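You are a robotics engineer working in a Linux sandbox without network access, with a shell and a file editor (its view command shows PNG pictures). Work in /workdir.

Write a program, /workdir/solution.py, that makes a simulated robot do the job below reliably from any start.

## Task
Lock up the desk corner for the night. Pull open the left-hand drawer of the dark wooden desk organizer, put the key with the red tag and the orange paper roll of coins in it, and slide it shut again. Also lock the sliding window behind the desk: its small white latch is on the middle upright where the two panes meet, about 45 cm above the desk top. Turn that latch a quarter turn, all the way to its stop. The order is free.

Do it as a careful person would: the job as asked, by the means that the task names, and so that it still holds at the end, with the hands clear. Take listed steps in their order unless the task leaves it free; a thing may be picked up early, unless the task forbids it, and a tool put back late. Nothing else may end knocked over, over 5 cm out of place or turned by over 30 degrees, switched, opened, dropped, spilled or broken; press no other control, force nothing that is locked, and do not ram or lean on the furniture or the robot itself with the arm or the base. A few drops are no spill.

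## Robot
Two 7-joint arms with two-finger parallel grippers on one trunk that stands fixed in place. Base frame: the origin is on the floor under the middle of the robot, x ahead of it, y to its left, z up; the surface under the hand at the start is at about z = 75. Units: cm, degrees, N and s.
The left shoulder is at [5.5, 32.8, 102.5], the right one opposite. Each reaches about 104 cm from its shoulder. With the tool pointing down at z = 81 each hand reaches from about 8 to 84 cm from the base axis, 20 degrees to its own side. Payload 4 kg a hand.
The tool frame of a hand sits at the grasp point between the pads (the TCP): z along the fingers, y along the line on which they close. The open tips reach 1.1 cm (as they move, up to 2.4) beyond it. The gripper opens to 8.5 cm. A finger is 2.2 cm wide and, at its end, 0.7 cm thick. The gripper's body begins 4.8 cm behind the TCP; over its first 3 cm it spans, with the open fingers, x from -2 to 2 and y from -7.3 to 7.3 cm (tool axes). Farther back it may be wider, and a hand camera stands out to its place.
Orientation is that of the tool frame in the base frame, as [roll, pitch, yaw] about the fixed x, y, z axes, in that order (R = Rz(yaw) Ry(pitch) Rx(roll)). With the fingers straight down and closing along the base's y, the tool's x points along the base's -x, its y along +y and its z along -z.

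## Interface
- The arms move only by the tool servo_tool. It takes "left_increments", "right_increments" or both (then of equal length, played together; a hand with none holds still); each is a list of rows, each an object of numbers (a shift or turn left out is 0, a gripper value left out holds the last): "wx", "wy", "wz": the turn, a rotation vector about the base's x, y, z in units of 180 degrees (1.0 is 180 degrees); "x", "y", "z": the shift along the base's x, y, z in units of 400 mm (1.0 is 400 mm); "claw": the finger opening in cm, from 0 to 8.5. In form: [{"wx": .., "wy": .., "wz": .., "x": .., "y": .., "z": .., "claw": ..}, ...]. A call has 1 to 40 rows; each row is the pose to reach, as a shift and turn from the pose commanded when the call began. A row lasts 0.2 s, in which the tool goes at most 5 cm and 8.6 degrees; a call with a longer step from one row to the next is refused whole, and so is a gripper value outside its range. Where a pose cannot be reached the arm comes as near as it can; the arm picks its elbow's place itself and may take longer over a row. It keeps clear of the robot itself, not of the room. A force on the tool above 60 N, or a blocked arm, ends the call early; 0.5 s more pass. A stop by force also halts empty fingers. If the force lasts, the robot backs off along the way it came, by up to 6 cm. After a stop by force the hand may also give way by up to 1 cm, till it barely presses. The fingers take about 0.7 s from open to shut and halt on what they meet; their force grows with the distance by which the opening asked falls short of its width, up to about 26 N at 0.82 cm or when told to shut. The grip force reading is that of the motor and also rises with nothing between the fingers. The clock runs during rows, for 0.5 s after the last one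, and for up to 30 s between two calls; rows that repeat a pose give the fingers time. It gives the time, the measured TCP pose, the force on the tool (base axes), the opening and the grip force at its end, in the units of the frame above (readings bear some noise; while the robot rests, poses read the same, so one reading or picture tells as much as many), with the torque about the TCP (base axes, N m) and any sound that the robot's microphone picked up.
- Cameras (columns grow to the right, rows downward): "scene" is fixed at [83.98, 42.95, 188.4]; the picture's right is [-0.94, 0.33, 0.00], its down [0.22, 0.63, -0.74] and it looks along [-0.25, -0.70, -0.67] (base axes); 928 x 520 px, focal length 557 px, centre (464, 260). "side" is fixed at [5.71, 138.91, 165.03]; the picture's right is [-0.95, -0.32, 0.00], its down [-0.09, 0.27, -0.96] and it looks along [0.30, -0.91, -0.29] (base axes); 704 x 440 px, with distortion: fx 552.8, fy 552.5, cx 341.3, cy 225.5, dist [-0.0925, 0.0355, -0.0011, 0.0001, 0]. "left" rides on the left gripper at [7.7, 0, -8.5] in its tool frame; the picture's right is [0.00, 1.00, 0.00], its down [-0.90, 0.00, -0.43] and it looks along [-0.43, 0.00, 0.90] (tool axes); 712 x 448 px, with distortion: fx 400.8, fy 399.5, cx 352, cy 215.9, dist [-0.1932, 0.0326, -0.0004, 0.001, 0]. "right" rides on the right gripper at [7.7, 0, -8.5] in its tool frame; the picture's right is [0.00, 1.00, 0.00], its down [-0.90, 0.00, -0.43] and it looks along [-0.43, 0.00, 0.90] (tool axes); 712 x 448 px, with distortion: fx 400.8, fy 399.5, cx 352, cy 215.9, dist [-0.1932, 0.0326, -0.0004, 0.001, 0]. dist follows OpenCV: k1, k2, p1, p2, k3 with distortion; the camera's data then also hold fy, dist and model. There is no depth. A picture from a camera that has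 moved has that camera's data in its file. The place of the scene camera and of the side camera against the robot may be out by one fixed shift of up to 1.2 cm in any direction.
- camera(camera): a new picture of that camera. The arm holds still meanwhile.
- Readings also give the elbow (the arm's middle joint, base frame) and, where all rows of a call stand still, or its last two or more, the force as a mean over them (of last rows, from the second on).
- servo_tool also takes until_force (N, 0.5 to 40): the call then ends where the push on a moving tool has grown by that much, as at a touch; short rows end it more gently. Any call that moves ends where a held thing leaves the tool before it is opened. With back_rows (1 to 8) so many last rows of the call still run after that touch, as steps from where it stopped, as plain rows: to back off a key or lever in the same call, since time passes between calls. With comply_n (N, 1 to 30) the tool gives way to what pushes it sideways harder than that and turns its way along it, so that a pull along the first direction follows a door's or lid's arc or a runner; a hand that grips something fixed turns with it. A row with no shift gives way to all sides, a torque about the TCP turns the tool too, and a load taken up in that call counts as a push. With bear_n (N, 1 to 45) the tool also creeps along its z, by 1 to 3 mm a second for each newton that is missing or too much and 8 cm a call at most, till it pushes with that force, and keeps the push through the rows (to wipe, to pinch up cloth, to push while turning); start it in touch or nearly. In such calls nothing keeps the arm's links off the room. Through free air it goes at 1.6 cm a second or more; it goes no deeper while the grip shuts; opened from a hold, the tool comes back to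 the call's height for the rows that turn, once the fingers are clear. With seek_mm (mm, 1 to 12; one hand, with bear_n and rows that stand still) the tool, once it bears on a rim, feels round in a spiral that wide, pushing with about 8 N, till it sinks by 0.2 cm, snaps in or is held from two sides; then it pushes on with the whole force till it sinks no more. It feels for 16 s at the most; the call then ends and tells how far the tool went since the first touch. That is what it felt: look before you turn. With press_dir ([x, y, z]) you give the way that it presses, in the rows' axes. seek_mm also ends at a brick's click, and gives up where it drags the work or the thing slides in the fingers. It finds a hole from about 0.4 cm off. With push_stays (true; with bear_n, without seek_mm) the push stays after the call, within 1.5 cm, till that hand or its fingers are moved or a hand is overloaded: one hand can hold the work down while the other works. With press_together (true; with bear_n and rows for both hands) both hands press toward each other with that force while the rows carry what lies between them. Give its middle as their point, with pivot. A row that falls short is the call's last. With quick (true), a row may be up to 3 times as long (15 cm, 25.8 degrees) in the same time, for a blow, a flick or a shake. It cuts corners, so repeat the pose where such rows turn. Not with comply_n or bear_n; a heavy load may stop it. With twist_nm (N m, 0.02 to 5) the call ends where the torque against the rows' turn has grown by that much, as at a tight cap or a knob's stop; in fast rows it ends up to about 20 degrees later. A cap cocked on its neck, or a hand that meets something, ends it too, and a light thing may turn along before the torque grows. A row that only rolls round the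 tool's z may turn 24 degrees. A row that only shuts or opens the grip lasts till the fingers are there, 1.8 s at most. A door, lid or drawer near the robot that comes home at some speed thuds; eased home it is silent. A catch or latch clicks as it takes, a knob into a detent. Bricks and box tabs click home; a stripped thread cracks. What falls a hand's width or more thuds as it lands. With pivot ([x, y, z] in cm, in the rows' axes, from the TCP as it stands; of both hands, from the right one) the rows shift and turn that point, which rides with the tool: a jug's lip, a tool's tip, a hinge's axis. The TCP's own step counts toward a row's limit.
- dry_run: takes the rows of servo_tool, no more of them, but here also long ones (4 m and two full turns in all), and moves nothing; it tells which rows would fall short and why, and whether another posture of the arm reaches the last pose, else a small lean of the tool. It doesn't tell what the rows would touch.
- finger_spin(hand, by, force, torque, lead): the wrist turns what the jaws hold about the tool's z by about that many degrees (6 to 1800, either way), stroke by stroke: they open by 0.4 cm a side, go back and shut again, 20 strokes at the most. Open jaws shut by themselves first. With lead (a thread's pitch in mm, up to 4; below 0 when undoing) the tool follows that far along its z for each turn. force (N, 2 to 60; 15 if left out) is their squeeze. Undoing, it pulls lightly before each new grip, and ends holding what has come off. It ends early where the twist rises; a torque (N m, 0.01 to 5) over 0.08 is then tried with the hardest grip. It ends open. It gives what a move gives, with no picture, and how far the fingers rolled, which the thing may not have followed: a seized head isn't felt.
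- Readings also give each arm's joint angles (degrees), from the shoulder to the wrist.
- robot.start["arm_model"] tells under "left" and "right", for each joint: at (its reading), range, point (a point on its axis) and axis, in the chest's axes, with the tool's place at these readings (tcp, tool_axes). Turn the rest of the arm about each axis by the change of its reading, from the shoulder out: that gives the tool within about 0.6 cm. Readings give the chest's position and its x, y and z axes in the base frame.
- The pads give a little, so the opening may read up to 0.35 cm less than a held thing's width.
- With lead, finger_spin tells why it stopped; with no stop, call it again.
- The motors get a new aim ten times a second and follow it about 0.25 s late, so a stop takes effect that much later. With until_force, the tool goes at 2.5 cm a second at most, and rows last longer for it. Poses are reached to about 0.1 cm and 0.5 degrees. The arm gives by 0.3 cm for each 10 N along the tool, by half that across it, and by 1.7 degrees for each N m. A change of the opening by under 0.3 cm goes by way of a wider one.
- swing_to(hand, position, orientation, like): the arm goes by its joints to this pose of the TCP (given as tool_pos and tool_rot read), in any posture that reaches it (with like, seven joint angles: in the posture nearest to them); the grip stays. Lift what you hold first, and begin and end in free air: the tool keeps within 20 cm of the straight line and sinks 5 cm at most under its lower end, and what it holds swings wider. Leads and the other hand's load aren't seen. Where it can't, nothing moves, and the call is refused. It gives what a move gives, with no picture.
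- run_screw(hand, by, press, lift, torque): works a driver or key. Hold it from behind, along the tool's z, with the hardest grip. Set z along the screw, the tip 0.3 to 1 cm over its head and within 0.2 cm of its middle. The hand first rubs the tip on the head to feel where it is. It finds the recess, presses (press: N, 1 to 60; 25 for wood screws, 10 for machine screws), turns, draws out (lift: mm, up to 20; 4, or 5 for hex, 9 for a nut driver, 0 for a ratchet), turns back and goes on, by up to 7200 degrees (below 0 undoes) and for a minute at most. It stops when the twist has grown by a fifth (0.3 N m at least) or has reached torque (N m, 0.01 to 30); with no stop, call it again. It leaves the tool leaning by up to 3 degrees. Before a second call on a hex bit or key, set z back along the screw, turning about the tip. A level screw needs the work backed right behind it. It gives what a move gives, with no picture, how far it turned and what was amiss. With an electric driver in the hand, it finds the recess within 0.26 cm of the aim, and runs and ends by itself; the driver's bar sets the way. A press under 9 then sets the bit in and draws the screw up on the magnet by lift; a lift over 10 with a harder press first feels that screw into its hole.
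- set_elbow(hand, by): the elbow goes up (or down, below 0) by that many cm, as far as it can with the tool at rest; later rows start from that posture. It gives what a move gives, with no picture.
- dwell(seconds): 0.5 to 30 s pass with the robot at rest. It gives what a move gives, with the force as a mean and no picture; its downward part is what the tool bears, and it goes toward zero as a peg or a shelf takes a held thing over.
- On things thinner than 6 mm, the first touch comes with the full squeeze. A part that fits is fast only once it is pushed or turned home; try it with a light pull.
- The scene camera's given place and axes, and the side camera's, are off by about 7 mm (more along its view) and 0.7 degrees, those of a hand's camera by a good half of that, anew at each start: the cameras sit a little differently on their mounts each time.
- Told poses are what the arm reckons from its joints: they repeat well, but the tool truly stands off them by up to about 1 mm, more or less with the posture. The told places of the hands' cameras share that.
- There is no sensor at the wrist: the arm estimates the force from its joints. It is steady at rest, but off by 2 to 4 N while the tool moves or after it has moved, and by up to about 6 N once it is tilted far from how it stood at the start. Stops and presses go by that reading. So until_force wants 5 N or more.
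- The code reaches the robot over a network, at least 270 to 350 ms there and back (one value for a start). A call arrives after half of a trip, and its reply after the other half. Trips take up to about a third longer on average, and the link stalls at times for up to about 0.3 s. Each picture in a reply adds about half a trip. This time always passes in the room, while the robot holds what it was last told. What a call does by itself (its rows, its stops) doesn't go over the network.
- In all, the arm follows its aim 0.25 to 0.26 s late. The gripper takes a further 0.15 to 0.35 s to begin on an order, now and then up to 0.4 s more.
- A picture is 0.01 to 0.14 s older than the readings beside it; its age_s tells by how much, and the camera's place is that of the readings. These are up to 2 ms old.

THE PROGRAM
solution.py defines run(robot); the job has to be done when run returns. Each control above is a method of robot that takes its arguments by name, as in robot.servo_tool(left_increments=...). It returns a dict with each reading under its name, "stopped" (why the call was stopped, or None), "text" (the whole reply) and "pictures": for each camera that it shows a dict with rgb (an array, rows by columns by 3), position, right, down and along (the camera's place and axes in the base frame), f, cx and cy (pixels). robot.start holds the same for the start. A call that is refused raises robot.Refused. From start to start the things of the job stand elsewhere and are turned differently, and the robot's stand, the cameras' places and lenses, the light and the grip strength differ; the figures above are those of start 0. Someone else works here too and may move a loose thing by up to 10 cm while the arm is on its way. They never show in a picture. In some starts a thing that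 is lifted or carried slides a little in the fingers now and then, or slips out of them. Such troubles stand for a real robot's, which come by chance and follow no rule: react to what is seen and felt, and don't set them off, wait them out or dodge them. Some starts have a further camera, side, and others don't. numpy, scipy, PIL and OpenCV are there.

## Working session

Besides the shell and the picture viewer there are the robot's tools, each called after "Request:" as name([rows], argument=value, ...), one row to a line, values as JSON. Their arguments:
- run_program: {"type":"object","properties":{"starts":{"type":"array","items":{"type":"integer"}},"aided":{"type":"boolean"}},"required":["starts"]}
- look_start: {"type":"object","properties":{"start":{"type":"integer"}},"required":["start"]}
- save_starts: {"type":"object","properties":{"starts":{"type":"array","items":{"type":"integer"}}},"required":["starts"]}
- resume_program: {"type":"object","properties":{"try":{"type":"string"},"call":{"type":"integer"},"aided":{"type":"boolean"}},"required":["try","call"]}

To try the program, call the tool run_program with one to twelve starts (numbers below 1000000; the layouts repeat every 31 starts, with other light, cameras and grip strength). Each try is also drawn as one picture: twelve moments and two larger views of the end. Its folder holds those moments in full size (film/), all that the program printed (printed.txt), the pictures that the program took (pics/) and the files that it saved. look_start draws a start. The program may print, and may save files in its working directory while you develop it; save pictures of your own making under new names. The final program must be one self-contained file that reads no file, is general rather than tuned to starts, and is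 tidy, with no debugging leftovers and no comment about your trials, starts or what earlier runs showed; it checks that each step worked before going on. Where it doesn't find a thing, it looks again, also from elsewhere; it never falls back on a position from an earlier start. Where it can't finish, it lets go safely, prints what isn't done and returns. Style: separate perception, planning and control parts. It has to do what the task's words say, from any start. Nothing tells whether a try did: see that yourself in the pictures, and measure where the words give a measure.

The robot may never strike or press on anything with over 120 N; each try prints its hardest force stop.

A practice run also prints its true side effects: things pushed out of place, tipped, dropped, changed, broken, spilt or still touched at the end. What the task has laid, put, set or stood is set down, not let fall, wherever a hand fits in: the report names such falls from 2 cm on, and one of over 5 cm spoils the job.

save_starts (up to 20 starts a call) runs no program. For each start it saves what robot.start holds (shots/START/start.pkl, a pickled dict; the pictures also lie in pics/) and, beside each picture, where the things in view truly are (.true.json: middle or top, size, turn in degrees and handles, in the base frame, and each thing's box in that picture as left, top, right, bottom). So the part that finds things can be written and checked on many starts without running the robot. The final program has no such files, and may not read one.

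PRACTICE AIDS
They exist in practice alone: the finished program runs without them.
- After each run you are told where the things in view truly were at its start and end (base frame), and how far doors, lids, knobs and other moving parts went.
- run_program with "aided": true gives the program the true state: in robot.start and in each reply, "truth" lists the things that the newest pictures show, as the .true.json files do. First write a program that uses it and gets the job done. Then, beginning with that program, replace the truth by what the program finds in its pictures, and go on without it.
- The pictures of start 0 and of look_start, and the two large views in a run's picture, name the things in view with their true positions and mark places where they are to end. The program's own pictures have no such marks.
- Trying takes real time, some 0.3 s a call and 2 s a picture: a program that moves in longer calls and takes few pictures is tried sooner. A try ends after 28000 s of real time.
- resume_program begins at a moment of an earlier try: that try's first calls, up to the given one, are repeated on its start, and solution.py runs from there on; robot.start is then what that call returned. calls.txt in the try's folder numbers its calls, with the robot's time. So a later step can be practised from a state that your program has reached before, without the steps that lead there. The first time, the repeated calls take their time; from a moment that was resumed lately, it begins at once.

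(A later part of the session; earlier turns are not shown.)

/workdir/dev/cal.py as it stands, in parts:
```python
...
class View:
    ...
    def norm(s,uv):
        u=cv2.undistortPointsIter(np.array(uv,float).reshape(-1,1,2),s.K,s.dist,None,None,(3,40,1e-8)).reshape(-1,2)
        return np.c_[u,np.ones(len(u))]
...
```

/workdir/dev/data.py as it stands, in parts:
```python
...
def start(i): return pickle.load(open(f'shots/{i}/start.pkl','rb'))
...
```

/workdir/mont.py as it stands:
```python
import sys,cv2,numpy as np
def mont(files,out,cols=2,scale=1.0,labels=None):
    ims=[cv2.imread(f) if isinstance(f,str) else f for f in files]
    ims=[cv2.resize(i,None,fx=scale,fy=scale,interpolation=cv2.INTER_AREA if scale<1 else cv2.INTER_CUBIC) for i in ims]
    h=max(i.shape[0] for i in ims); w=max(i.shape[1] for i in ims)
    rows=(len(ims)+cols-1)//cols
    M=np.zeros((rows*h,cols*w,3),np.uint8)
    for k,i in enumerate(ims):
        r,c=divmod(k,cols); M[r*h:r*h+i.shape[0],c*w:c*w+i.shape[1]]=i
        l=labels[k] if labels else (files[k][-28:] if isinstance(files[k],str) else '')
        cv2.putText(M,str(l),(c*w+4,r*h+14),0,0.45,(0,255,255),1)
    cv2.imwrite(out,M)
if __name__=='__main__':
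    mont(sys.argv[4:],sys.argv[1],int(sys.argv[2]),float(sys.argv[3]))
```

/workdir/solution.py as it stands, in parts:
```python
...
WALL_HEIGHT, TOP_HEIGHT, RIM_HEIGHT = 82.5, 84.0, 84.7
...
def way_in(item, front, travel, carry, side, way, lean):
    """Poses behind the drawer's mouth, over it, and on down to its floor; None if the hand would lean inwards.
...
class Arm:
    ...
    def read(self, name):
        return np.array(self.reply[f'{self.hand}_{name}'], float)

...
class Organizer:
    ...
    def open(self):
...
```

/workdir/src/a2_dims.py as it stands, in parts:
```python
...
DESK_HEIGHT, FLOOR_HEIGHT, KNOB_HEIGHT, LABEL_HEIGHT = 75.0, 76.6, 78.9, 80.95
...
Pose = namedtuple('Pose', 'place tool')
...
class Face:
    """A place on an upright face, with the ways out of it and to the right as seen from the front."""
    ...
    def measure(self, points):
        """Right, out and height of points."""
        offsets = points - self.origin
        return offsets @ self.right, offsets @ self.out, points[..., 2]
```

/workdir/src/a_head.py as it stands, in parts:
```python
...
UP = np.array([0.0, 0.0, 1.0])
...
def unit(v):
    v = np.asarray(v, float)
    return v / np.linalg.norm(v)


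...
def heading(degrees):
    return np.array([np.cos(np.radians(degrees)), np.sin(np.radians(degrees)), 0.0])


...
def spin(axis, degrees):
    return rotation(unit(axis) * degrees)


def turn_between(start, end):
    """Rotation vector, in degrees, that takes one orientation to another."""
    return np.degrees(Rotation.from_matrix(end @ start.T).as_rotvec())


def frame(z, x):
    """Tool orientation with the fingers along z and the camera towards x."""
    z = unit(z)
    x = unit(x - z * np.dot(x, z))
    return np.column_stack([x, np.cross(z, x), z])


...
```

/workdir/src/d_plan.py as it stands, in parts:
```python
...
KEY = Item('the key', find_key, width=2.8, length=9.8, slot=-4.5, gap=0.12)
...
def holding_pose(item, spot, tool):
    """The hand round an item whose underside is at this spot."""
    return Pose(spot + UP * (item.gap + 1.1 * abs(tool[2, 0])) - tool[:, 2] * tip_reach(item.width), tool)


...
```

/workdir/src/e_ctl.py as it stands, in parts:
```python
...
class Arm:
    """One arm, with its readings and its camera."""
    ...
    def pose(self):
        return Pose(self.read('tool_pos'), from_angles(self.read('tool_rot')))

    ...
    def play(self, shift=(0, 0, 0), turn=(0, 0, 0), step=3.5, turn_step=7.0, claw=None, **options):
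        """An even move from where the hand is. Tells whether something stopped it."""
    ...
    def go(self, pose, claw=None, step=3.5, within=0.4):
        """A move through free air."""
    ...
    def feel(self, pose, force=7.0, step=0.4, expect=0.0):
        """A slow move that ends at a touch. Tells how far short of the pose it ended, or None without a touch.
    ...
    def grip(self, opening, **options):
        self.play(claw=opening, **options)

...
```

```bash
cd /workdir && cut -c1-230 runs/011_start4/printed.txt | head -125
```

```text
1 swing locate/prepare/swing t5 r [  7.47   9.16 114.01] w 8.53 F [-1.1, -0.7, 1.5] q [ 79  15  74  83  -6  86 130] ez 143 
2 servo locate/go t6 r [  7.6    9.19 114.03] w 8.53 F [-0.9, -0.7, 1.2] q [ 79  14  74  83  -6  86 130] ez 143 
3 PIC right locate/look
    square_up (array([ 3.16, -0.2 , 78.9 ]), 0.61)
4 servo locate/go t9 r [ 5.23  7.68 93.09] w 8.53 F [-1.2, -1.1, 0.9] q [ 70  31  65 108 -20  51 135] ez 138 
5 PIC right locate/look
    square_up (array([ 3.16, -0.05, 78.9 ]), 1.11)
    find_knob (array([ 0.28,  0.38, 78.9 ]), 1.11)
6 servo open/see_knob/go t12 r [ 0.37  4.18 87.32] w 8.53 F [-1.8, -0.8, 2.2] q [ 63  42  58 105 -26  42 137] ez 134 
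7 PIC right open/see_knob/look
    find_knob (array([ 0.18,  0.39, 78.9 ]), 1.11)
8 servo open/reach_front/go t14 r [ 0.2   3.22 83.27] w 3.05 F [-2.1, -0.7, 0.9] q [ 59  45  53 106 -28  36 138] ez 132 
9 servo open/reach_front/feel t16 r [ 0.28  2.57 80.32] w 3.05 F [-1.9, -0.3, 2.0] q [ 56  48  50 107 -32  32 141] ez 130 
10 servo open/feel t20 r [ 0.21  1.   80.18] w 3.05 F [-2.6, 1.2, 0.7] q [ 54  48  49 106 -32  32 142] ez 130 stopped in row 14 (right hand): TOUCH
11 servo open t21 r [ 0.17  1.18 80.33] w 3.05 F [-2.0, 0.0, -0.1] q [ 54  48  49 106 -32  32 142] ez 130 
12 servo open/grip t23 r [ 0.06  1.2  80.3 ] w 1.19 F [-0.1, 1.7, 0.3] q [ 54  48  49 106 -32  32 142] ez 130 
13 servo open t28 r [ 0.12 11.99 80.3 ] w 1.19 F [4.6, 3.0, 0.3] q [ 71  48  53 111 -32  34 130] ez 130 
14 servo open/leave_front/grip t30 r [ 0.13 12.01 80.29] w 2.97 F [-0.6, -0.6, 0.3] q [ 71  48  53 111 -32  34 130] ez 130 
15 servo open/leave_front/go t32 r [ 0.72 13.88 83.23] w 2.97 F [-0.5, -0.7, -0.9] q [ 76  45  57 111 -28  39 126] ez 132 
16 servo open/see_knob/go t33 r [ 0.44 15.   87.32] w 8.53 F [-2.1, -1.0, -0.7] q [ 80  42  62 109 -25  45 124] ez 134 
17 PIC right open/see_knob/look
    find_knob (array([ 0.15,  0.35, 78.9 ]), 1.11)
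18 servo stow/search/go t36 r [  2.1   -2.29 101.15] w 8.53 F [-1.4, 0.6, 0.2] q [ 42  34  57  80 -25  77 148] ez 137 
19 PIC right stow/search/look
    sight the roll of coins (array([ 2.88, -6.09, 85.25]), 112.56) | true (array([ 2.6 , -6.35, 85.2 ]), 112.5, 22)
20 servo stow/take/go t42 r [ 3.03 -5.84 91.68] w 8.53 F [-2.3, 0.0, 0.1] q [ 41  58  83  84 -57  88  16] ez 124 
21 PIC right stow/take/look
    sight the roll of coins (array([ 2.48, -6.21, 85.25]), 112.81) | true (array([ 2.6 , -6.35, 85.2 ]), 112.5, 22)
22 servo stow/take/go t44 r [ 2.53 -5.85 89.78] w 4.0 F [-1.1, 1.0, -0.1] q [ 42  60  83  85 -59  86  18] ez 123 
23 servo stow/take/feel t49 r [ 2.52 -5.83 86.19] w 4.0 F [-2.3, 0.5, 2.7] q [ 42  62  81  88 -62  83  19] ez 121 stopped in row 21 (right hand): TOUCH
24 servo stow/take t50 r [ 2.5  -5.85 86.73] w 4.0 F [-2.1, 0.8, 0.4] q [ 42  62  81  87 -61  83  19] ez 122 
25 servo stow/take/grip t52 r [ 2.51 -5.89 86.74] w 2.32 F [-1.8, -0.1, 0.7] q [ 42  62  81  87 -61  83  19] ez 122 
26 PIC right take/in_fingers/look
    in_fingers None | true (array([0.02, 0.1 , 1.54]), 22)
27 servo stow/lay_in/go t54 r [ 2.54 -5.86 88.49] w 2.32 F [-1.7, 1.1, -2.7] q [ 42  60  82  86 -60  85  18] ez 123 
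28 servo stow/lay_in/go t55 r [ 4.58 -4.2  88.38] w 2.32 F [-0.9, 0.6, -2.8] q [ 45  61  86  92 -61  85   0] ez 122 
29 PIC right lay_in/in_fingers/look
    in_fingers None | true (array([0.09, 0.04, 1.58]), 22)
30 servo stow/lay_in/go t58 r [ 4.76  3.95 88.5 ] w 2.32 F [-1.3, -0.8, -1.6] q [ 58  60  91 102 -60  84  -2] ez 123 
31 servo stow/lay_in/feel t66 r [ 4.75  3.87 79.43] w 2.32 F [-2.3, -0.3, -2.3] q [ 55  68  83 107 -70  77   2] ez 118 stopped in row 39 (right hand): TOUCH
32 servo stow/lay_in/grip t68 r [ 4.73  3.99 79.4 ] w 3.65 F [-1.8, -0.1, -0.6] q [ 55  67  83 107 -70  77   2] ez 118 
33 servo stow/lay_in/go t70 r [ 4.75  4.   92.6 ] w 3.65 F [-2.1, 0.2, -0.7] q [ 58  56  93  98 -56  88  -5] ez 125 
34 servo stow/search/go t76 r [  2.17  -2.38 101.07] w 8.53 F [-1.4, -0.1, -1.6] q [ 41  32  53  80 -23  76 146] ez 138 
35 PIC right stow/search/look
    sight the roll of coins None | true (array([ 4.46,  3.6 , 77.8 ]), 89.5, 23)
36 servo stow/search/go t79 r [ 0.38  9.08 99.47] w 8.53 F [-2.3, -0.9, 0.4] q [ 66  28  58  93 -15  65 128] ez 139 
37 PIC right stow/search/look
    sight the roll of coins None | true (array([ 4.46,  3.6 , 77.8 ]), 89.5, 23)
38 servo stow/search/go t81 r [ 12.04  -4.1  101.56] w 8.53 F [-1.5, 0.4, 0.2] q [ 34  26  56  90 -22  76 158] ez 140 
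39 PIC right stow/search/look
    sight the roll of coins None | true (array([ 4.46,  3.6 , 77.8 ]), 89.5, 23)
40 servo stow/search/go t84 r [-7.77  1.75 99.8 ] w 8.53 F [-1.3, -1.5, 0.4] q [ 52  41  56  72 -22  73 132] ez 134 
41 PIC right stow/search/look
    sight the roll of coins None | true (array([ 4.46,  3.6 , 77.8 ]), 89.5, 23)
42 servo stow/search/go t86 r [  8.44  10.26 107.79] w 8.53 F [-1.6, 0.0, 0.3] q [ 79  11  68  95  -3  75 123] ez 144 
43 PIC right stow/search/look
    sight the roll of coins None | true (array([ 4.46,  3.6 , 77.8 ]), 89.5, 23)
A step failed: the roll of coins is not to be seen.
44 servo let_go t88 r [  8.39  10.2  107.81] w 8.53 F [-1.2, -1.0, 0.3] q [ 79  12  68  95  -3  75 123] ez 143 
45 servo stow/search/go t90 r [  2.16  -2.37 101.05] w 8.53 F [-2.2, 0.2, 0.4] q [ 42  33  55  80 -24  77 148] ez 137 
46 PIC right stow/search/look
    sight the roll of coins None | true (array([ 4.46,  3.6 , 77.8 ]), 89.5, 23)
47 servo stow/search/go t92 r [ 0.33  9.04 99.56] w 8.53 F [-1.0, -0.9, 0.0] q [ 69  30  63  94 -18  65 130] ez 139 
48 PIC right stow/search/look
    sight the roll of coins None | true (array([ 4.46,  3.6 , 77.8 ]), 89.5, 23)
49 servo stow/search/go t95 r [ 12.07  -4.07 101.55] w 8.53 F [-2.1, 0.8, 0.5] q [ 36  27  58  89 -23  77 159] ez 140 
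50 PIC right stow/search/look
    sight the roll of coins None | true (array([ 4.46,  3.6 , 77.8 ]), 89.5, 23)
51 servo stow/search/go t97 r [-7.79  1.72 99.75] w 8.53 F [-1.7, -0.9, 0.0] q [ 53  42  59  73 -24  73 134] ez 133 
52 PIC right stow/search/look
    sight the roll of coins None | true (array([ 4.46,  3.6 , 77.8 ]), 89.5, 23)
53 servo stow/search/go t100 r [  8.41  10.18 107.78] w 8.53 F [0.0, -0.9, -1.0] q [ 82  13  73  95  -5  75 126] ez 143 
54 PIC right stow/search/look
    sight the roll of coins None | true (array([ 4.46,  3.6 , 77.8 ]), 89.5, 23)
A step failed: the roll of coins is not to be seen.
55 servo let_go t102 r [  8.37  10.17 107.78] w 8.53 F [-0.6, -2.2, -0.8] q [ 82  14  73  95  -5  75 126] ez 143 
56 servo stow/search/go t103 r [  2.17  -2.31 101.02] w 8.53 F [-2.2, -0.8, 1.4] q [ 43  34  58  80 -26  77 149] ez 137 
57 PIC right stow/search/look
    sight the key (array([-9.77, -7.81, 84.4 ]), 1.5) | true (array([-9.29, -8.09, 84.4 ]), 0.5, 0)
58 servo stow/take/go t107 r [-9.65 -7.3  91.55] w 8.53 F [-2.7, 1.9, -0.2] q [ 32  60  66  54 -52  90  61] ez 123 
59 PIC right stow/take/look
    sight the key (array([-9.84, -7.73, 84.4 ]), 1.5) | true (array([-9.29, -8.09, 84.4 ]), 0.5, 0)
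60 servo stow/take/go t110 r [-9.91 -7.11 89.69] w 4.43 F [-2.4, 0.5, 0.4] q [ 33  62  66  56 -54  88  62] ez 122 
61 servo stow/take/feel t115 r [-9.84 -7.17 86.08] w 4.43 F [-1.7, 0.4, 1.9] q [ 33  63  64  59 -54  84  64] ez 121 stopped in row 21 (right hand): TOUCH
62 servo stow/take t116 r [-9.83 -7.12 86.43] w 4.43 F [-0.9, 0.6, -0.9] q [ 33  63  64  59 -54  84  64] ez 121 
63 servo stow/take/grip t118 r [-9.82 -7.14 86.45] w 2.75 F [-0.9, 0.7, -0.8] q [ 33  63  64  59 -54  84  64] ez 121 
64 PIC right take/in_fingers/look
    in_fingers None | true (array([-0.44,  0.23,  2.05]), 0)
65 servo stow/lay_in/go t120 r [-9.83 -7.13 89.71] w 2.75 F [-0.7, 0.8, -1.8] q [ 32  61  64  56 -52  88  62] ez 123 
66 servo stow/lay_in/go t122 r [-4.42 -4.   89.66] w 2.75 F [0.5, 0.0, 0.2] q [ 40  56  67  74 -50  81  68] ez 126 
67 PIC right lay_in/in_fingers/look
    in_fingers 0.1203603465273225 | true (array([-0.48,  0.25,  2.16]), 1)
68 servo stow/lay_in/go t124 r [-4.11  4.4  89.58] w 0.0 F [-1.1, -1.5, 0.1] q [ 52  52  70  85 -49  77  65] ez 128 
Trying again: the key slipped out of the fingers.
69 servo stow/let_go t126 r [-4.11  4.4  89.57] w 0.0 F [-0.4, 0.3, 0.2] q [ 52  52  69  85 -49  77  65] ez 128 stopped in row 1 (right hand): the held thing left the tool; the commanded pose is now the measured one
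70 servo stow/search/go t129 r [  2.08  -2.38 101.14] w 8.53 F [-1.1, 0.3, -0.6] q [ 42  33  55  80 -24  76 148] ez 137 
71 PIC right stow/search/look
    sight the key (array([-3.8 ,  3.51, 77.  ]), 57.5) | true (array([-3.82,  3.18, 77.  ]), 48.5, 0)
72 servo shut/go t132 r [ 0.54 15.11 87.23] w 8.53 F [-0.7, -0.4, 0.1] q [ 80  41  61 109 -23  44 122] ez 134 
73 servo shut/reach_front/go t134 r [ 0.43 13.92 83.31] w 3.0 F [-1.8, -0.8, 0.9] q [ 75  44  55 110 -26  38 124] ez 132 
74 servo shut/reach_front/feel t136 r [ 0.42 13.29 80.3 ] w 3.0 F [-2.8, 0.0, 0.5] q [ 72  47  52 112 -29  34 126] ez 131 
75 servo shut/feel t141 r [ 0.2   2.46 80.26] w 3.0 F [-3.3, 0.4, -0.3] q [ 55  47  47 107 -28  31 137] ez 131 
76 servo shut/feel t146 r [ 0.17  0.96 80.28] w 3.0 F [-8.6, 5.0, 1.6] q [ 52  47  46 105 -28  32 139] ez 131  heard: thud
77 servo shut/leave_front/grip t147 r [ 0.17  0.96 80.28] w 3.0 F [-8.8, 5.0, 1.6] q [ 52  47  46 105 -28  32 139] ez 131 
78 servo shut/leave_front/go t149 r [ 0.26  2.68 83.3 ] w 3.0 F [-1.3, -0.5, -0.1] q [ 57  44  51 106 -26  35 137] ez 132 
79 servo shut/see_knob/go t150 r [ 0.27  4.21 87.27] w 8.53 F [-1.3, -0.4, 0.1] q [ 62  41  55 105 -22  41 133] ez 134 
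80 PIC right shut/see_knob/look
    find_knob (array([ 0.18,  0.39, 78.9 ]), 1.11)
81 servo locate/withdraw/go t152 r [ 0.28  4.22 97.02] w 8.53 F [-1.7, -0.4, 0.0] q [ 67  34  64  97 -16  56 131] ez 137 
82 servo locate/withdraw t154 r [  4.34   8.32 113.98] w 8.53 F [-0.7, -1.6, -0.7] q [ 83  19  75  82  -2  81 124] ez 142 
83 swing locate/prepare/swing t160 r [  7.77 -23.82 124.97] w 8.53 F [0.0, -2.7, -0.8] q [ 65  46  90 106 -84 -14  37] ez 131 
84 servo locate/go t161 r [  7.62 -23.7  124.97] w 8.53 F [-0.6, -3.5, -0.9] q [ 65  46  90 106 -85 -14  38] ez 131 
85 PIC right locate/look
86 servo locate/go t164 r [ 23.7  -24.1  125.08] w 8.53 F [-0.4, -2.7, -0.8] q [ 70  16  91 126 -43 -36  20] ez 143 
87 PIC right locate/look
    find_upright (array([ -1.08,  -0.1 , 120.  ]), -0.5)
88 servo locate/go t166 r [ 25.5  -39.58 122.98] w 8.53 F [-1.2, -3.0, -0.2] q [ 19  29  59 108 -18 -31  -9] ez 139 
89 PIC right locate/look
    square_to_rail (array([ -1.08,  -0.1 , 120.  ]), 1.0)
    centre_on_upright (array([ -0.79,  -0.11, 120.  ]), 1.0)
    find_paddle (array([ -0.79,  -0.11, 121.68]), 1.0)
90 servo lock/go t168 r [ 25.64 -52.66 120.58] w 8.53 F [-1.4, -2.8, -1.6] q [ -3  41  45  86  -8 -26 -20] ez 134 
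91 PIC right lock/look
    centre_on_upright (array([ -0.57,  -0.11, 121.68]), 1.0)
92 servo lock/go t172 r [ 25.4  -53.22 121.85] w 3.05 F [-1.5, -4.3, -2.3] q [-22  36  11  83 -28 -29 -72] ez 137 
```

View /workdir/runs/011_start4/film.png

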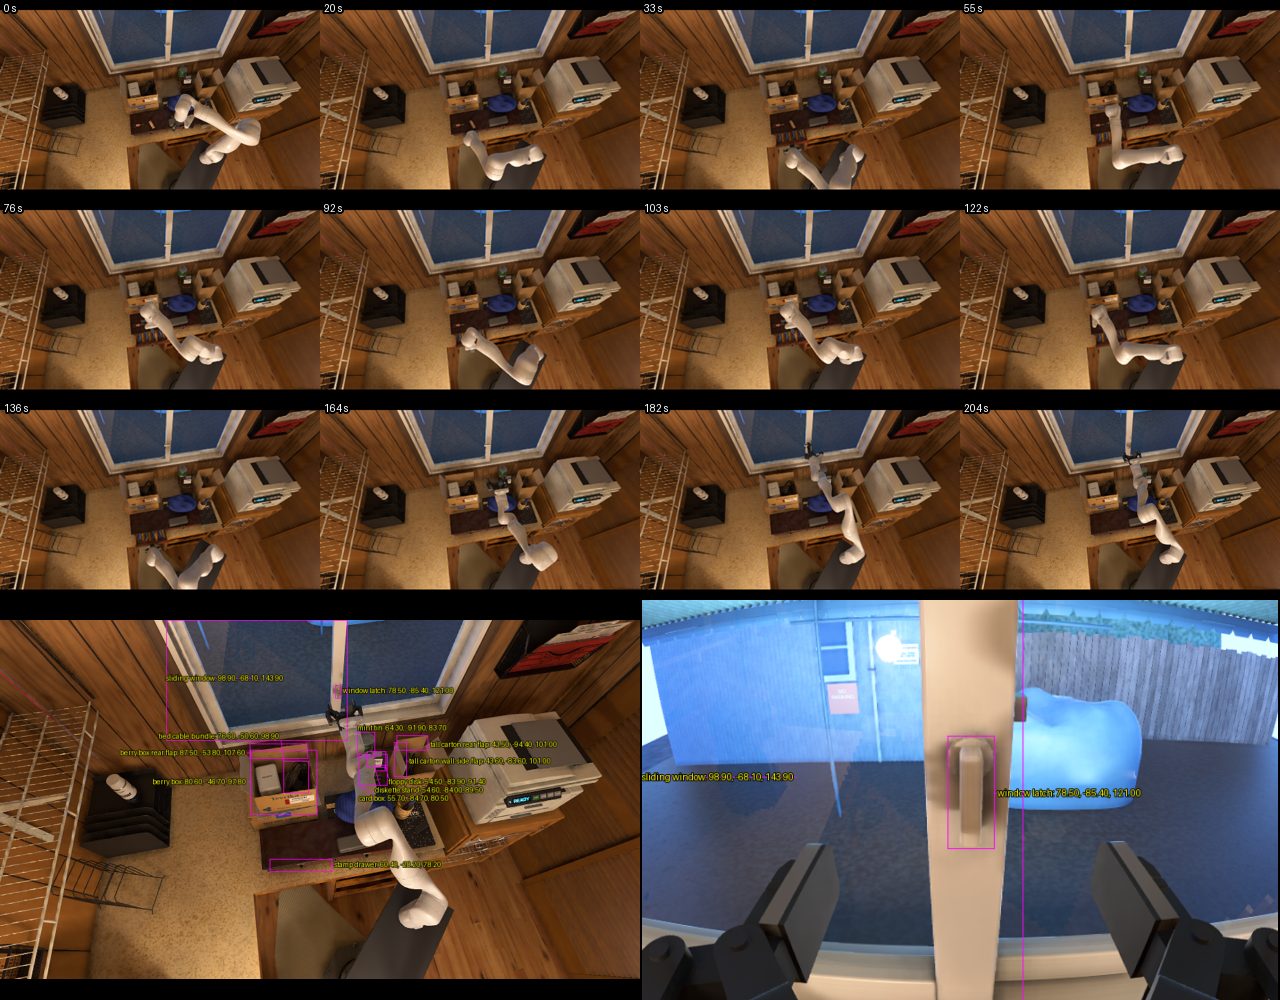

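```bash
cd /workdir && ls runs/011_start4/pics | head -60; sed -n 66,70p runs/011_start4/calls.txt | cut -c1-600; P=runs/011_start4/pics; python3 mont.py tmp/m1.png 2 1.0 $(ls $P/*right.png | sed -n '8p;9p;11p;12p') ; ls $P/*right.png | sed -n '8p;9p;11p;12p'
```

```text
000_left.json
000_left.png
000_right.json
000_right.png
000_scene.json
000_scene.png
000_side.json
000_side.png
004_right.json
004_right.png
006_right.json
006_right.png
009_right.json
009_right.png
022_right.json
022_right.png
024_right.json
024_right.png
027_right.json
027_right.png
033_right.json
033_right.png
037_right.json
037_right.png
045_right.json
045_right.png
047_right.json
047_right.png
049_right.json
049_right.png
052_right.json
052_right.png
054_right.json
054_right.png
058_right.json
058_right.png
061_right.json
061_right.png
063_right.json
063_right.png
066_right.json
066_right.png
068_right.json
068_right.png
072_right.json
072_right.png
074_right.json
074_right.png
081_right.json
081_right.png
084_right.json
084_right.png
090_right.json
090_right.png
101_right.json
101_right.png
107_right.json
107_right.png
110_right.json
110_right.png
66 122.0 s servo_tool
67 122.3 s camera
68 124.5 s servo_tool
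69 125.5 s servo_tool
70 128.9 s servo_tool
runs/011_start4/pics/033_right.png
runs/011_start4/pics/037_right.png
runs/011_start4/pics/047_right.png
runs/011_start4/pics/049_right.png
```

View /workdir/tmp/m1.png

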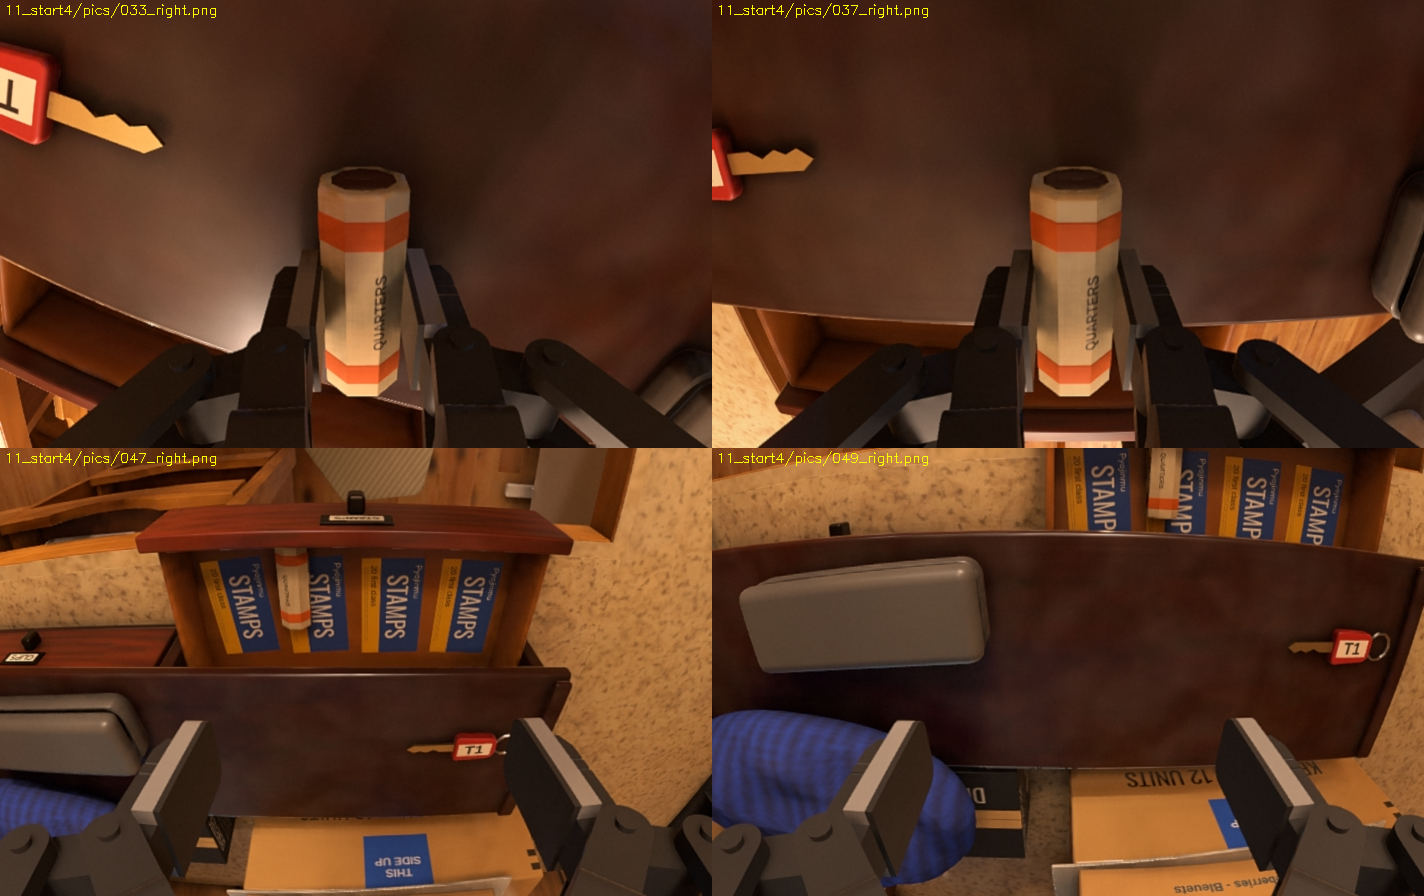

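```bash
cd /workdir && cat runs/011_start4/pics/033_right.json; echo; cp solution.py tmp/sol_keep.py; cat src/a_head.py src/a2_dims.py src/b_view.py src/c_org.py src/d_plan.py src/e_ctl.py > solution.py; cat >> solution.py <<'EOF'

np.set_printoptions(precision=2, suppress=True, linewidth=200)
def run(robot):
    print([k for k in robot.start], robot.start['text'][:900])
    arm = Arm.__new__(Arm); arm.robot, arm.hand, arm.reply, arm.held, arm.shift = robot, 'right', robot.start, None, np.zeros(3)
    F = Face([55.93, -23.48, 78.9], [-0.69, 0.73, 0])
    def truth():
        r = robot.camera(camera='right'); t = r['truth']; t = t['things'] if isinstance(t, dict) else t
        return {x['name']: x for x in t if 'centre' in x}
    arm.go(Pose(arm.pose.place + UP * 5, spin(UP, 70) @ arm.pose.tool), claw=5.0)
    T = truth(); d = T['stamp drawer']; F = Face(np.array(d['handles'][0]) - 10.83 * unit(d['axis']), d['axis'])
    k = T['ignition key']; axis = heading(k['yaw'] - 90); mid = np.array(k['centre']) - 0.65 * axis
    print('key', F.measure(mid), k['yaw'], F.right @ axis, F.out @ axis)
    for sgn in (1, -1):
        tool = frame(-UP, sgn * (spin(UP, -22) @ F.out))
        if np.linalg.norm(turn_between(arm.pose.tool, tool)) < 90: break
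    g = holding_pose(KEY, mid * [1, 1, 0] + UP * FLOOR_HEIGHT, tool)
    arm.go(Pose(g.place + UP * 9, tool), claw=5.0)
    truth()
    print('short', arm.feel(Pose(g.place - UP * 0.8, tool), force=6, step=0.25, expect=1.0), F.measure(arm.pose.place))
    arm.play(UP * 0.35); arm.grip(0.0); print('w', arm.opening)
    k = truth()['ignition key']; print(k['centre'], k['yaw'], k['tilt'])
    arm.play(UP * 1.5, step=0.5); print('w', arm.opening)
    k = truth()['ignition key']; print(k['centre'], k['yaw'], k['tilt'])
    print('short', arm.feel(Pose(arm.pose.place - UP * 2.5, arm.pose.tool), force=6, step=0.25, expect=1.4))
    arm.grip(4.0); arm.play(UP * 14, step=1.5)
    k = truth()['ignition key']; print(k['centre'], k['yaw'], k['tilt'])
EOF
```

```text
{"position": [65.21, -32.42, 95.26], "right": [-0.3833, -0.9236, -0.0011], "down": [-0.8345, 0.3459, 0.4289], "along": [-0.3958, 0.1653, -0.9033], "f": 400.8, "cx": 352.0, "cy": 215.9, "fy": 399.5, "dist": [-0.1932, 0.0326, -0.0004, 0.001, 0], "model": "radial", "age_s": 0.049}
```

Request:
resume_program(try="011_start4", call=69, aided=true)

```text
start 4: the program ran to its end; ended at 152 s after 14 calls; force stops 0; side effects: truck key was dropped, not set down; ignition key was let fall 8 cm into its place; picture: runs/012_start4/film.png
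truly, at the start (base frame, cm): stamp drawer middle [60.4, -28.2, 78.2], slid to 0.0 (shut 0.0, open 11.0); ignition key middle [68.0, -22.6, 84.4], turned -45.0 degrees; coin roll middle [58.4, -29.3, 85.2], turned -23.0 degrees; window latch middle [79.3, -84.6, 121.9], turned to 90.0 degrees (shut 0.0, open 90.0); glasses case lid middle [41.0, -44.8, 87.0], turned to -0.0 degrees (shut 0.0, open 100.0); glasses case middle [41.0, -44.8, 85.0], turned -133.0 degrees; desk organizer middle [51.8, -40.9, 79.8], turned -137.0 degrees; clip drawer middle [38.7, -48.9, 78.2], slid to 0.0 (shut 0.0, open 11.0); knitted hat middle [46.7, -61.1, 87.6]; stuffed tote bag middle [60.1, 53.0, 93.9], turned -135.0 degrees
truly, at the end (base frame, cm): stamp drawer middle [53.0, -20.4, 78.2], slid to 10.83 (shut 0.0, open 11.0); ignition key middle [56.5, -18.7, 77.0], turned 23.0 degrees; stamp drawer top [55.0, -22.5, 76.6], turned -136.0 degrees; coin roll middle [49.9, -23.9, 77.8], turned -47.0 degrees; window latch middle [79.3, -84.6, 121.9], turned to 90.0 degrees (shut 0.0, open 90.0); stamp booklet middle [57.4, -20.6, 76.6], its own corners [[52.4, -19.3, 76.6], [58.9, -25.5, 76.6], [62.3, -21.9, 76.6], [55.9, -15.7, 76.6]], 100% lying open; stamp booklet middle [62.6, -17.1, 76.6], its own corners [[57.7, -15.5, 76.6], [63.9, -22.1, 76.6], [67.5, -18.7, 76.6], [61.3, -12.1, 76.6]], 100% lying open; stamp booklet middle [52.9, -24.8, 76.6], its own corners [[47.9, -23.6, 76.6], [54.5, -29.7, 76.6], [57.9, -26.1, 76.6], [51.3, -19.9, 76.6]], 100% lying open; stamp booklet middle [48.4, -29.2, 76.6], its own corners [[43.3, -28.0, 76.6], [50.1, -34.0, 76.6], [53.4, -30.3, 76.6], [46.6, -24.3, 76.6]], 100% lying open; desk organizer middle [51.8, -40.9, 79.8], turned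 -136.0 degrees; glasses case lid middle [41.0, -44.8, 87.0], turned to -0.0 degrees (shut 0.0, open 100.0); glasses case middle [41.0, -44.8, 85.0], turned -133.0 degrees; berry box middle [80.6, -46.7, 97.8], turned -136.0 degrees; old modem middle [85.2, -42.1, 97.4], turned -131.0 degrees; plastic document sleeve middle [81.3, -46.7, 90.1], turned -132.0 degrees; clip drawer middle [38.7, -48.9, 78.2], slid to 0.0 (shut 0.0, open 11.0)
truly, parts that move: stamp drawer slides from 0 (shut) to 110 (open) mm: 0 at the start, 0 to 108.3 on the way, 108.3 at the end; window latch turns from 0 (shut) to 90 (open) degrees: 90 at the start, 90 to 90 on the way, 90 at the end; glasses case lid turns from 0 (shut) to 100 (open) degrees: -0 at the start, -0 to -0 on the way, -0 at the end; clip drawer slides from 0 (shut) to 110 (open) mm: 0 at the start, 0 to 0 on the way, 0 at the end; berry box wall-side flap turns from -88 (shut) to 175 (open) degrees: 22 at the start, 22 to 22 on the way, 22 at the end; writing board slides from 0 (shut) to 300 (open) mm: 0 at the start, 0 to 0 on the way, 0 at the end; berry box rear flap turns from -88 (shut) to 175 (open) degrees: -0 at the start, -0 to -0 on the way, -0 at the end
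['stopped', 'text', 'clock', 'left_tool_pos', 'left_tool_rot', 'left_wrist_force', 'left_wrist_torque', 'left_grip_width', 'left_grasp_force', 'left_joint angles', 'left_elbow', 'right_tool_pos', 'right_tool_rot', 'right_wrist_force', 'right_wrist_torque', 'right_grip_width', 'right_grasp_force', 'right_joint angles', 'right_elbow', "right joints allow a turn about the tool's z of", 'chest position', 'chest axes', 'stopped in row 1 (right hand)', 'truth', 'pictures', 'arm_model'] clock: 125.5
left_tool_pos: [37.34, 33.55, 112.94]
left_tool_rot: [179.9, 0.0, 179.9]
left_wrist_force: [0.9, 2.4, 0.7]
left_wrist_torque: [-0.38, 0.17, 0.05]
left_grip_width: 8.53
left_grasp_force: 0.0
left_joint angles: [-67.5, 29.7, -105.5, 89.9, 28.8, 97.8, 144.1]
left_elbow: [12.5, 52.3, 139.31]
right_tool_pos: [55.98, -17.47, 89.57]
right_tool_rot: [180.0, 0.1, 44.6]
right_wrist_force: [-0.4, 0.3, 0.2]
right_wrist_torque: [0.03, -0.18, -0.04]
right_grip_width: 0.0
right_grasp_force: 28.4
right_joint angles: [52.2, 51.9, 69.3, 84.9, -49.0, 77.2, 65.2]
right_elbow: [27.31, -7.09, 127.97]
right joints allow a turn about the tool's z of: [250.0, -190.0]
chest position: [0.01, -0.01, 102.48]
chest axes: [[1.0, 0.0, 0.0], [0.0, 1.0, 0.0], [0.0, 0.0, 1.0]]
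stopped in row 1 (right hand): the held thing left the tool; the commanded pose is now the measured one
key (np.float64(-4.08968955491488), np.float64(4.142349408816929), array(77.)) 3.0 0.6479399322631942 -0.7616914363302028
short 0.42094271008158146 (np.float64(-4.134436708660409), np.float64(4.1838407254955685), array(78.67))
w 2.67
[56.5, -18.7, 77.0] 24.0 0
w 2.67
[56.5, -18.7, 78.5] 24.0 0
short 0.99010100494848
[56.5, -18.7, 77.0] 23.0 0
```

```bash
cd /workdir && for s in 1 2 3; do echo == $s; grep -n "" runs/011_start$s/printed.txt | cut -c1-200 | awk '/sight the key/{f=1} /shut\/go/{f=0} f' ; done; cat runs/012_start4/printed.txt | tail -12
```

```text
== 1
51:    sight the key (array([-9.98, -7.63, 84.4 ]), 2.25) | true (array([-9.45, -7.64, 84.4 ]), 1.25, 0)
52:40 servo stow/take/go t90 r [-9.37 -7.62 91.66] w 8.51 F [-1.9, -0.9, 2.3] q [-153  -63 -117   45  -64   85   58] ez 121 
53:41 PIC right stow/take/look
54:    sight the key (array([-9.85, -7.68, 84.4 ]), 1.25) | true (array([-9.45, -7.64, 84.4 ]), 1.25, 0)
55:42 servo stow/take/go t92 r [-9.12 -7.64 89.81] w 4.4 F [0.1, -1.0, 1.0] q [-152  -64 -117   48  -65   82   60] ez 120 
56:43 servo stow/take/feel t97 r [-9.17 -7.62 86.35] w 4.45 F [-0.6, 0.2, 2.9] q [-151  -66 -117   51  -66   79   61] ez 119 stopped in row 20 (right hand): TOUCH
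57:44 servo stow/take t98 r [-9.13 -7.65 86.67] w 4.4 F [-0.7, -1.1, 0.9] q [-151  -66 -117   51  -66   79   61] ez 119 
58:45 servo stow/take/grip t100 r [-9.14 -7.64 86.69] w 2.77 F [-2.2, -1.0, 0.9] q [-151  -66 -117   51  -66   79   61] ez 119 
59:46 PIC right take/in_fingers/look
60:    in_fingers None | true (array([-0.29,  0.01,  2.29]), 0)
61:47 servo stow/lay_in/go t102 r [-9.2  -7.66 88.21] w 2.77 F [0.8, -1.2, 0.7] q [-152  -65 -117   49  -66   81   60] ez 120 
62:48 servo stow/lay_in/go t103 r [-3.86 -4.29 88.2 ] w 2.77 F [0.1, -0.9, 0.5] q [-144  -59 -115   69  -66   76   69] ez 123 
63:49 PIC right lay_in/in_fingers/look
64:    in_fingers None | true (array([-0.43,  0.06,  2.37]), 0)
65:50 servo stow/lay_in/go t106 r [-3.66  3.94 88.16] w 2.77 F [0.7, -1.4, 0.9] q [-132  -56 -113   79  -65   72   68] ez 125 
66:51 servo stow/lay_in/feel t109 r [-3.74  4.03 83.08] w 2.77 F [-0.7, -1.4, 1.6] q [-132  -60 -115   83  -70   67   72] ez 123 
67:52 servo stow/lay_in/feel t112 r [-3.98  3.49 83.09] w 2.77 F [0.1, -1.2, -0.1] q [-125  -66 -105   81  -68   67   20] ez 119 
68:53 servo stow/lay_in/feel t116 r [-4.37  2.25 82.88] w 2.77 F [-0.1, -1.6, 0.9] q [-126  -74  -97   68  -64   78  -34] ez 114 
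69:54 servo stow/lay_in/feel t120 r [-4.28  2.26 79.39] w 2.77 F [-2.2, -2.3, 2.0] q [-126  -76  -99   70  -66   75  -33] ez 112 stopped in row 18 (right hand): TOUCH
70:55 servo stow/lay_in/grip t122 r [-4.28  2.24 79.29] w 4.03 F [-0.2, -2.0, 0.4] q [-126  -76  -99   70  -66   75  -33] ez 112 
71:56 servo stow/lay_in/go t124 r [-4.28  2.19 92.65] w 4.03 F [0.9, -0.8, -1.5] q [-128  -66  -94   61  -59   87  -36] ez 119 
72:57 servo stow/search/go t130 r [  2.1   -2.75 101.04] w 8.48 F [0.8, -1.8, -0.1] q [-145  -46 -125   56  -33   88  142] ez 131 
73:58 PIC right stow/search/look
74:    sight the key (array([-4.39,  1.41, 77.  ]), -91.75) | true (array([-4.57,  2.01, 77.  ]), -88.75, 0)
== 2
64:    sight the key (array([-9.99, -7.65, 84.4 ]), 2.0) | true (array([-9.4 , -7.81, 84.4 ]), 2.0, 0)
65:50 servo stow/take/go t110 r [-9.48 -7.44 91.59] w 8.53 F [0.0, 0.4, 0.2] q [-159  -69 -119   24  -65   89   44] ez 117 
66:51 PIC right stow/take/look
67:    sight the key (array([-10.15,  -7.79,  84.4 ]), 2.0) | true (array([-9.4 , -7.81, 84.4 ]), 2.0, 0)
68:52 servo stow/take/go t113 r [-9.3  -7.46 89.91] w 4.43 F [-0.2, 1.6, -0.3] q [-154  -64 -123   45  -67   76   57] ez 120 
69:53 servo stow/take/feel t118 r [-9.33 -7.57 86.44] w 4.43 F [0.1, 1.1, 0.6] q [-153  -66 -123   47  -68   73   60] ez 119 stopped in row 21 (right hand): TOUCH
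70:54 servo stow/take t120 r [-9.33 -7.55 86.79] w 4.43 F [-0.4, 0.7, -0.2] q [-153  -66 -123   47  -68   73   60] ez 119 
71:55 servo stow/take/grip t121 r [-9.34 -7.55 86.8 ] w 2.73 F [-0.6, 0.7, -0.2] q [-153  -66 -123   47  -68   74   60] ez 119 
72:56 PIC right take/in_fingers/look
73:    in_fingers None | true (array([-0.8 , -0.03,  2.26]), 0)
74:57 servo stow/lay_in/go t123 r [-9.33 -7.62 88.25] w 2.73 F [-1.0, 2.4, -0.5] q [-154  -66 -123   45  -68   75   59] ez 119 
75:58 servo stow/lay_in/go t125 r [-3.71 -4.13 88.09] w 2.73 F [-0.1, 2.1, 0.4] q [-146  -59 -121   67  -68   70   68] ez 124 
76:59 PIC right lay_in/in_fingers/look
77:    in_fingers None | true (array([-0.83, -0.04,  2.24]), 1)
78:60 servo stow/lay_in/go t128 r [-3.63  4.29 88.15] w 2.73 F [2.0, 0.6, -0.8] q [-134  -55 -120   78  -68   64   66] ez 126 
79:61 servo stow/lay_in/feel t132 r [-3.87  4.34 83.29] w 2.73 F [0.6, 0.7, -0.5] q [-135  -59 -122   80  -72   61   70] ez 124 
80:62 servo stow/lay_in/feel t135 r [-4.03  3.88 83.21] w 2.73 F [0.5, 1.3, -1.5] q [-123  -66 -108   78  -68   58   14] ez 119 
81:63 servo stow/lay_in/feel t138 r [-4.6   2.59 82.88] w 2.67 F [-0.3, 1.8, -0.8] q [-126  -77  -97   56  -60   77  -47] ez 112 
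82:64 servo stow/lay_in/feel t143 r [-4.62  2.71 79.45] w 2.67 F [-0.3, 1.1, 0.6] q [-126  -79  -98   58  -61   74  -47] ez 110 stopped in row 18 (right hand): TOUCH
83:65 servo stow/lay_in/grip t144 r [-4.55  2.65 79.45] w 4.05 F [-0.8, 0.8, 0.1] q [-126  -79  -99   57  -61   74  -47] ez 110 
84:66 servo stow/lay_in/go t147 r [-4.55  2.57 92.58] w 4.05 F [-1.2, 0.6, -0.2] q [-128  -69  -95   50  -56   86  -48] ez 117 
85:67 servo stow/search/go t153 r [  1.91  -2.2  101.07] w 8.53 F [-0.2, 1.3, -0.5] q [-148  -52 -127   42  -36   95  134] ez 128 
86:68 PIC right stow/search/look
87:    sight the key (array([-4.54,  2.17, 77.  ]), -92.0) | true (array([-4.43,  2.7 , 77.  ]), -90.0, 0)
== 3
54:    sight the key (array([-9.86, -7.57, 84.4 ]), 2.25) | true (array([-9.41, -7.95, 84.4 ]), 1.25, 0)
55:42 servo stow/take/go t93 r [-9.98 -7.13 91.4 ] w 8.48 F [-0.3, 0.2, 0.5] q [-61  32 -20  91  12  60  38] ez 138 
56:43 PIC right stow/take/look
57:    sight the key (array([-10.11,  -7.68,  84.4 ]), 2.25) | true (array([-9.41, -7.95, 84.4 ]), 1.25, 0)
58:44 servo stow/take/go t96 r [-10.18  -7.16  89.67] w 4.49 F [-0.8, -0.3, 1.2] q [-61  33 -20  93  13  56  38] ez 138 
59:45 servo stow/take/feel t101 r [-10.06  -7.31  86.23] w 4.49 F [0.3, -0.1, 3.9] q [-62  36 -20  95  15  52  37] ez 137 stopped in row 21 (right hand): TOUCH
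60:46 servo stow/take t102 r [-10.14  -7.24  86.61] w 4.49 F [-0.4, -0.5, 1.3] q [-62  36 -20  95  15  52  37] ez 137 
61:47 servo stow/take/grip t104 r [-10.14  -7.25  86.62] w 2.72 F [0.1, -0.6, 1.3] q [-62  36 -20  95  15  52  37] ez 137 
62:48 PIC right take/in_fingers/look
63:    in_fingers None | true (array([-0.73,  0.04,  2.22]), 0)
64:49 servo stow/lay_in/go t105 r [-10.09  -7.23  87.96] w 2.72 F [-0.4, 0.0, -1.1] q [-62  35 -20  94  15  54  37] ez 137 
65:50 servo stow/lay_in/go t107 r [-4.54 -4.17 87.91] w 2.72 F [1.9, -0.2, 0.1] q [-66  28 -21 106  13  48  38] ez 140 
66:51 PIC right lay_in/in_fingers/look
67:    in_fingers None | true (array([-0.71,  0.02,  2.21]), 0)
68:52 servo stow/lay_in/go t110 r [-4.39  4.42 87.95] w 2.72 F [0.3, 0.6, 0.9] q [-59  22 -22 117  12  44  29] ez 142 
69:53 servo stow/lay_in/feel t113 r [-4.45  4.43 82.99] w 2.72 F [0.2, 0.0, 0.7] q [-56  28 -18 120  15  34  26] ez 140 
70:54 servo stow/lay_in/feel t116 r [-4.41  4.18 82.9 ] w 2.72 F [-0.5, -0.8, 1.0] q [-66  30 -32 120  27  36  59] ez 139 
71:55 servo stow/lay_in/feel t119 r [-4.43  3.55 82.64] w 2.72 F [-1.2, 0.8, -0.1] q [-74  35 -44 119  37  41  95] ez 137 
72:56 servo stow/lay_in/feel t124 r [-4.49  3.57 79.22] w 2.72 F [-1.0, 1.3, 2.6] q [-70  39 -39 120  42  35  91] ez 136 stopped in row 17 (right hand): TOUCH
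73:57 servo stow/lay_in/grip t125 r [-4.45  3.62 79.22] w 4.0 F [-0.6, 0.7, 2.1] q [-70  39 -38 120  42  35  91] ez 136 
74:58 servo stow/lay_in/go t128 r [-4.43  3.61 92.4 ] w 4.0 F [0.0, -1.0, -0.6] q [-83  25 -54 111  24  56 106] ez 141 
75:59 servo stow/search/go t130 r [  2.03  -2.37 101.11] w 8.52 F [0.6, 1.0, -0.5] q [-104   15  -60  105   18   65  126] ez 143 
76:60 PIC right stow/search/look
77:    sight the key (array([-4.33,  3.5 , 77.  ]), 99.25) | true (array([-4.47,  2.64, 77.  ]), 87.25, 0)
right joints allow a turn about the tool's z of: [250.0, -190.0]
chest position: [0.01, -0.01, 102.48]
chest axes: [[1.0, 0.0, 0.0], [0.0, 1.0, 0.0], [0.0, 0.0, 1.0]]
stopped in row 1 (right hand): the held thing left the tool; the commanded pose is now the measured one
key (np.float64(-4.08968955491488), np.float64(4.142349408816929), array(77.)) 3.0 0.6479399322631942 -0.7616914363302028
short 0.42094271008158146 (np.float64(-4.134436708660409), np.float64(4.1838407254955685), array(78.67))
w 2.67
[56.5, -18.7, 77.0] 24.0 0
w 2.67
[56.5, -18.7, 78.5] 24.0 0
short 0.99010100494848
[56.5, -18.7, 77.0] 23.0 0
```

```bash
cd /workdir && python3 - <<'EOF'
s=open('solution.py').read()
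a=s.index("    arm.play(UP * 1.5, step=0.5)")
s=s[:a]+'''    side = 1 if tool[:, 0] @ axis > 0 else -1
    way = way_in(KEY, F, 10.83, TOP_HEIGHT + 1.5, side, 1, 0)
    for p in way[-2:0:-1]:
        print('up', arm.feel(p, force=8), arm.opening, F.measure(arm.pose.place))
    k = truth()['ignition key']; print(k['centre'], k['yaw'], k['tilt'])
    for p in way[2:-1]:
        print('down', arm.feel(p, force=8), arm.opening, F.measure(arm.pose.place))
    print('short', arm.feel(Pose(way[-1].place - UP * 0.7, way[-1].tool), force=6, step=0.25, expect=1.4))
    arm.grip(4.0); arm.play(UP * 14, step=1.5)
    k = truth()['ignition key']; print(k['centre'], k['yaw'], k['tilt'])
'''
open('solution.py','w').write(s)
EOF
```

```text
(no output)
```

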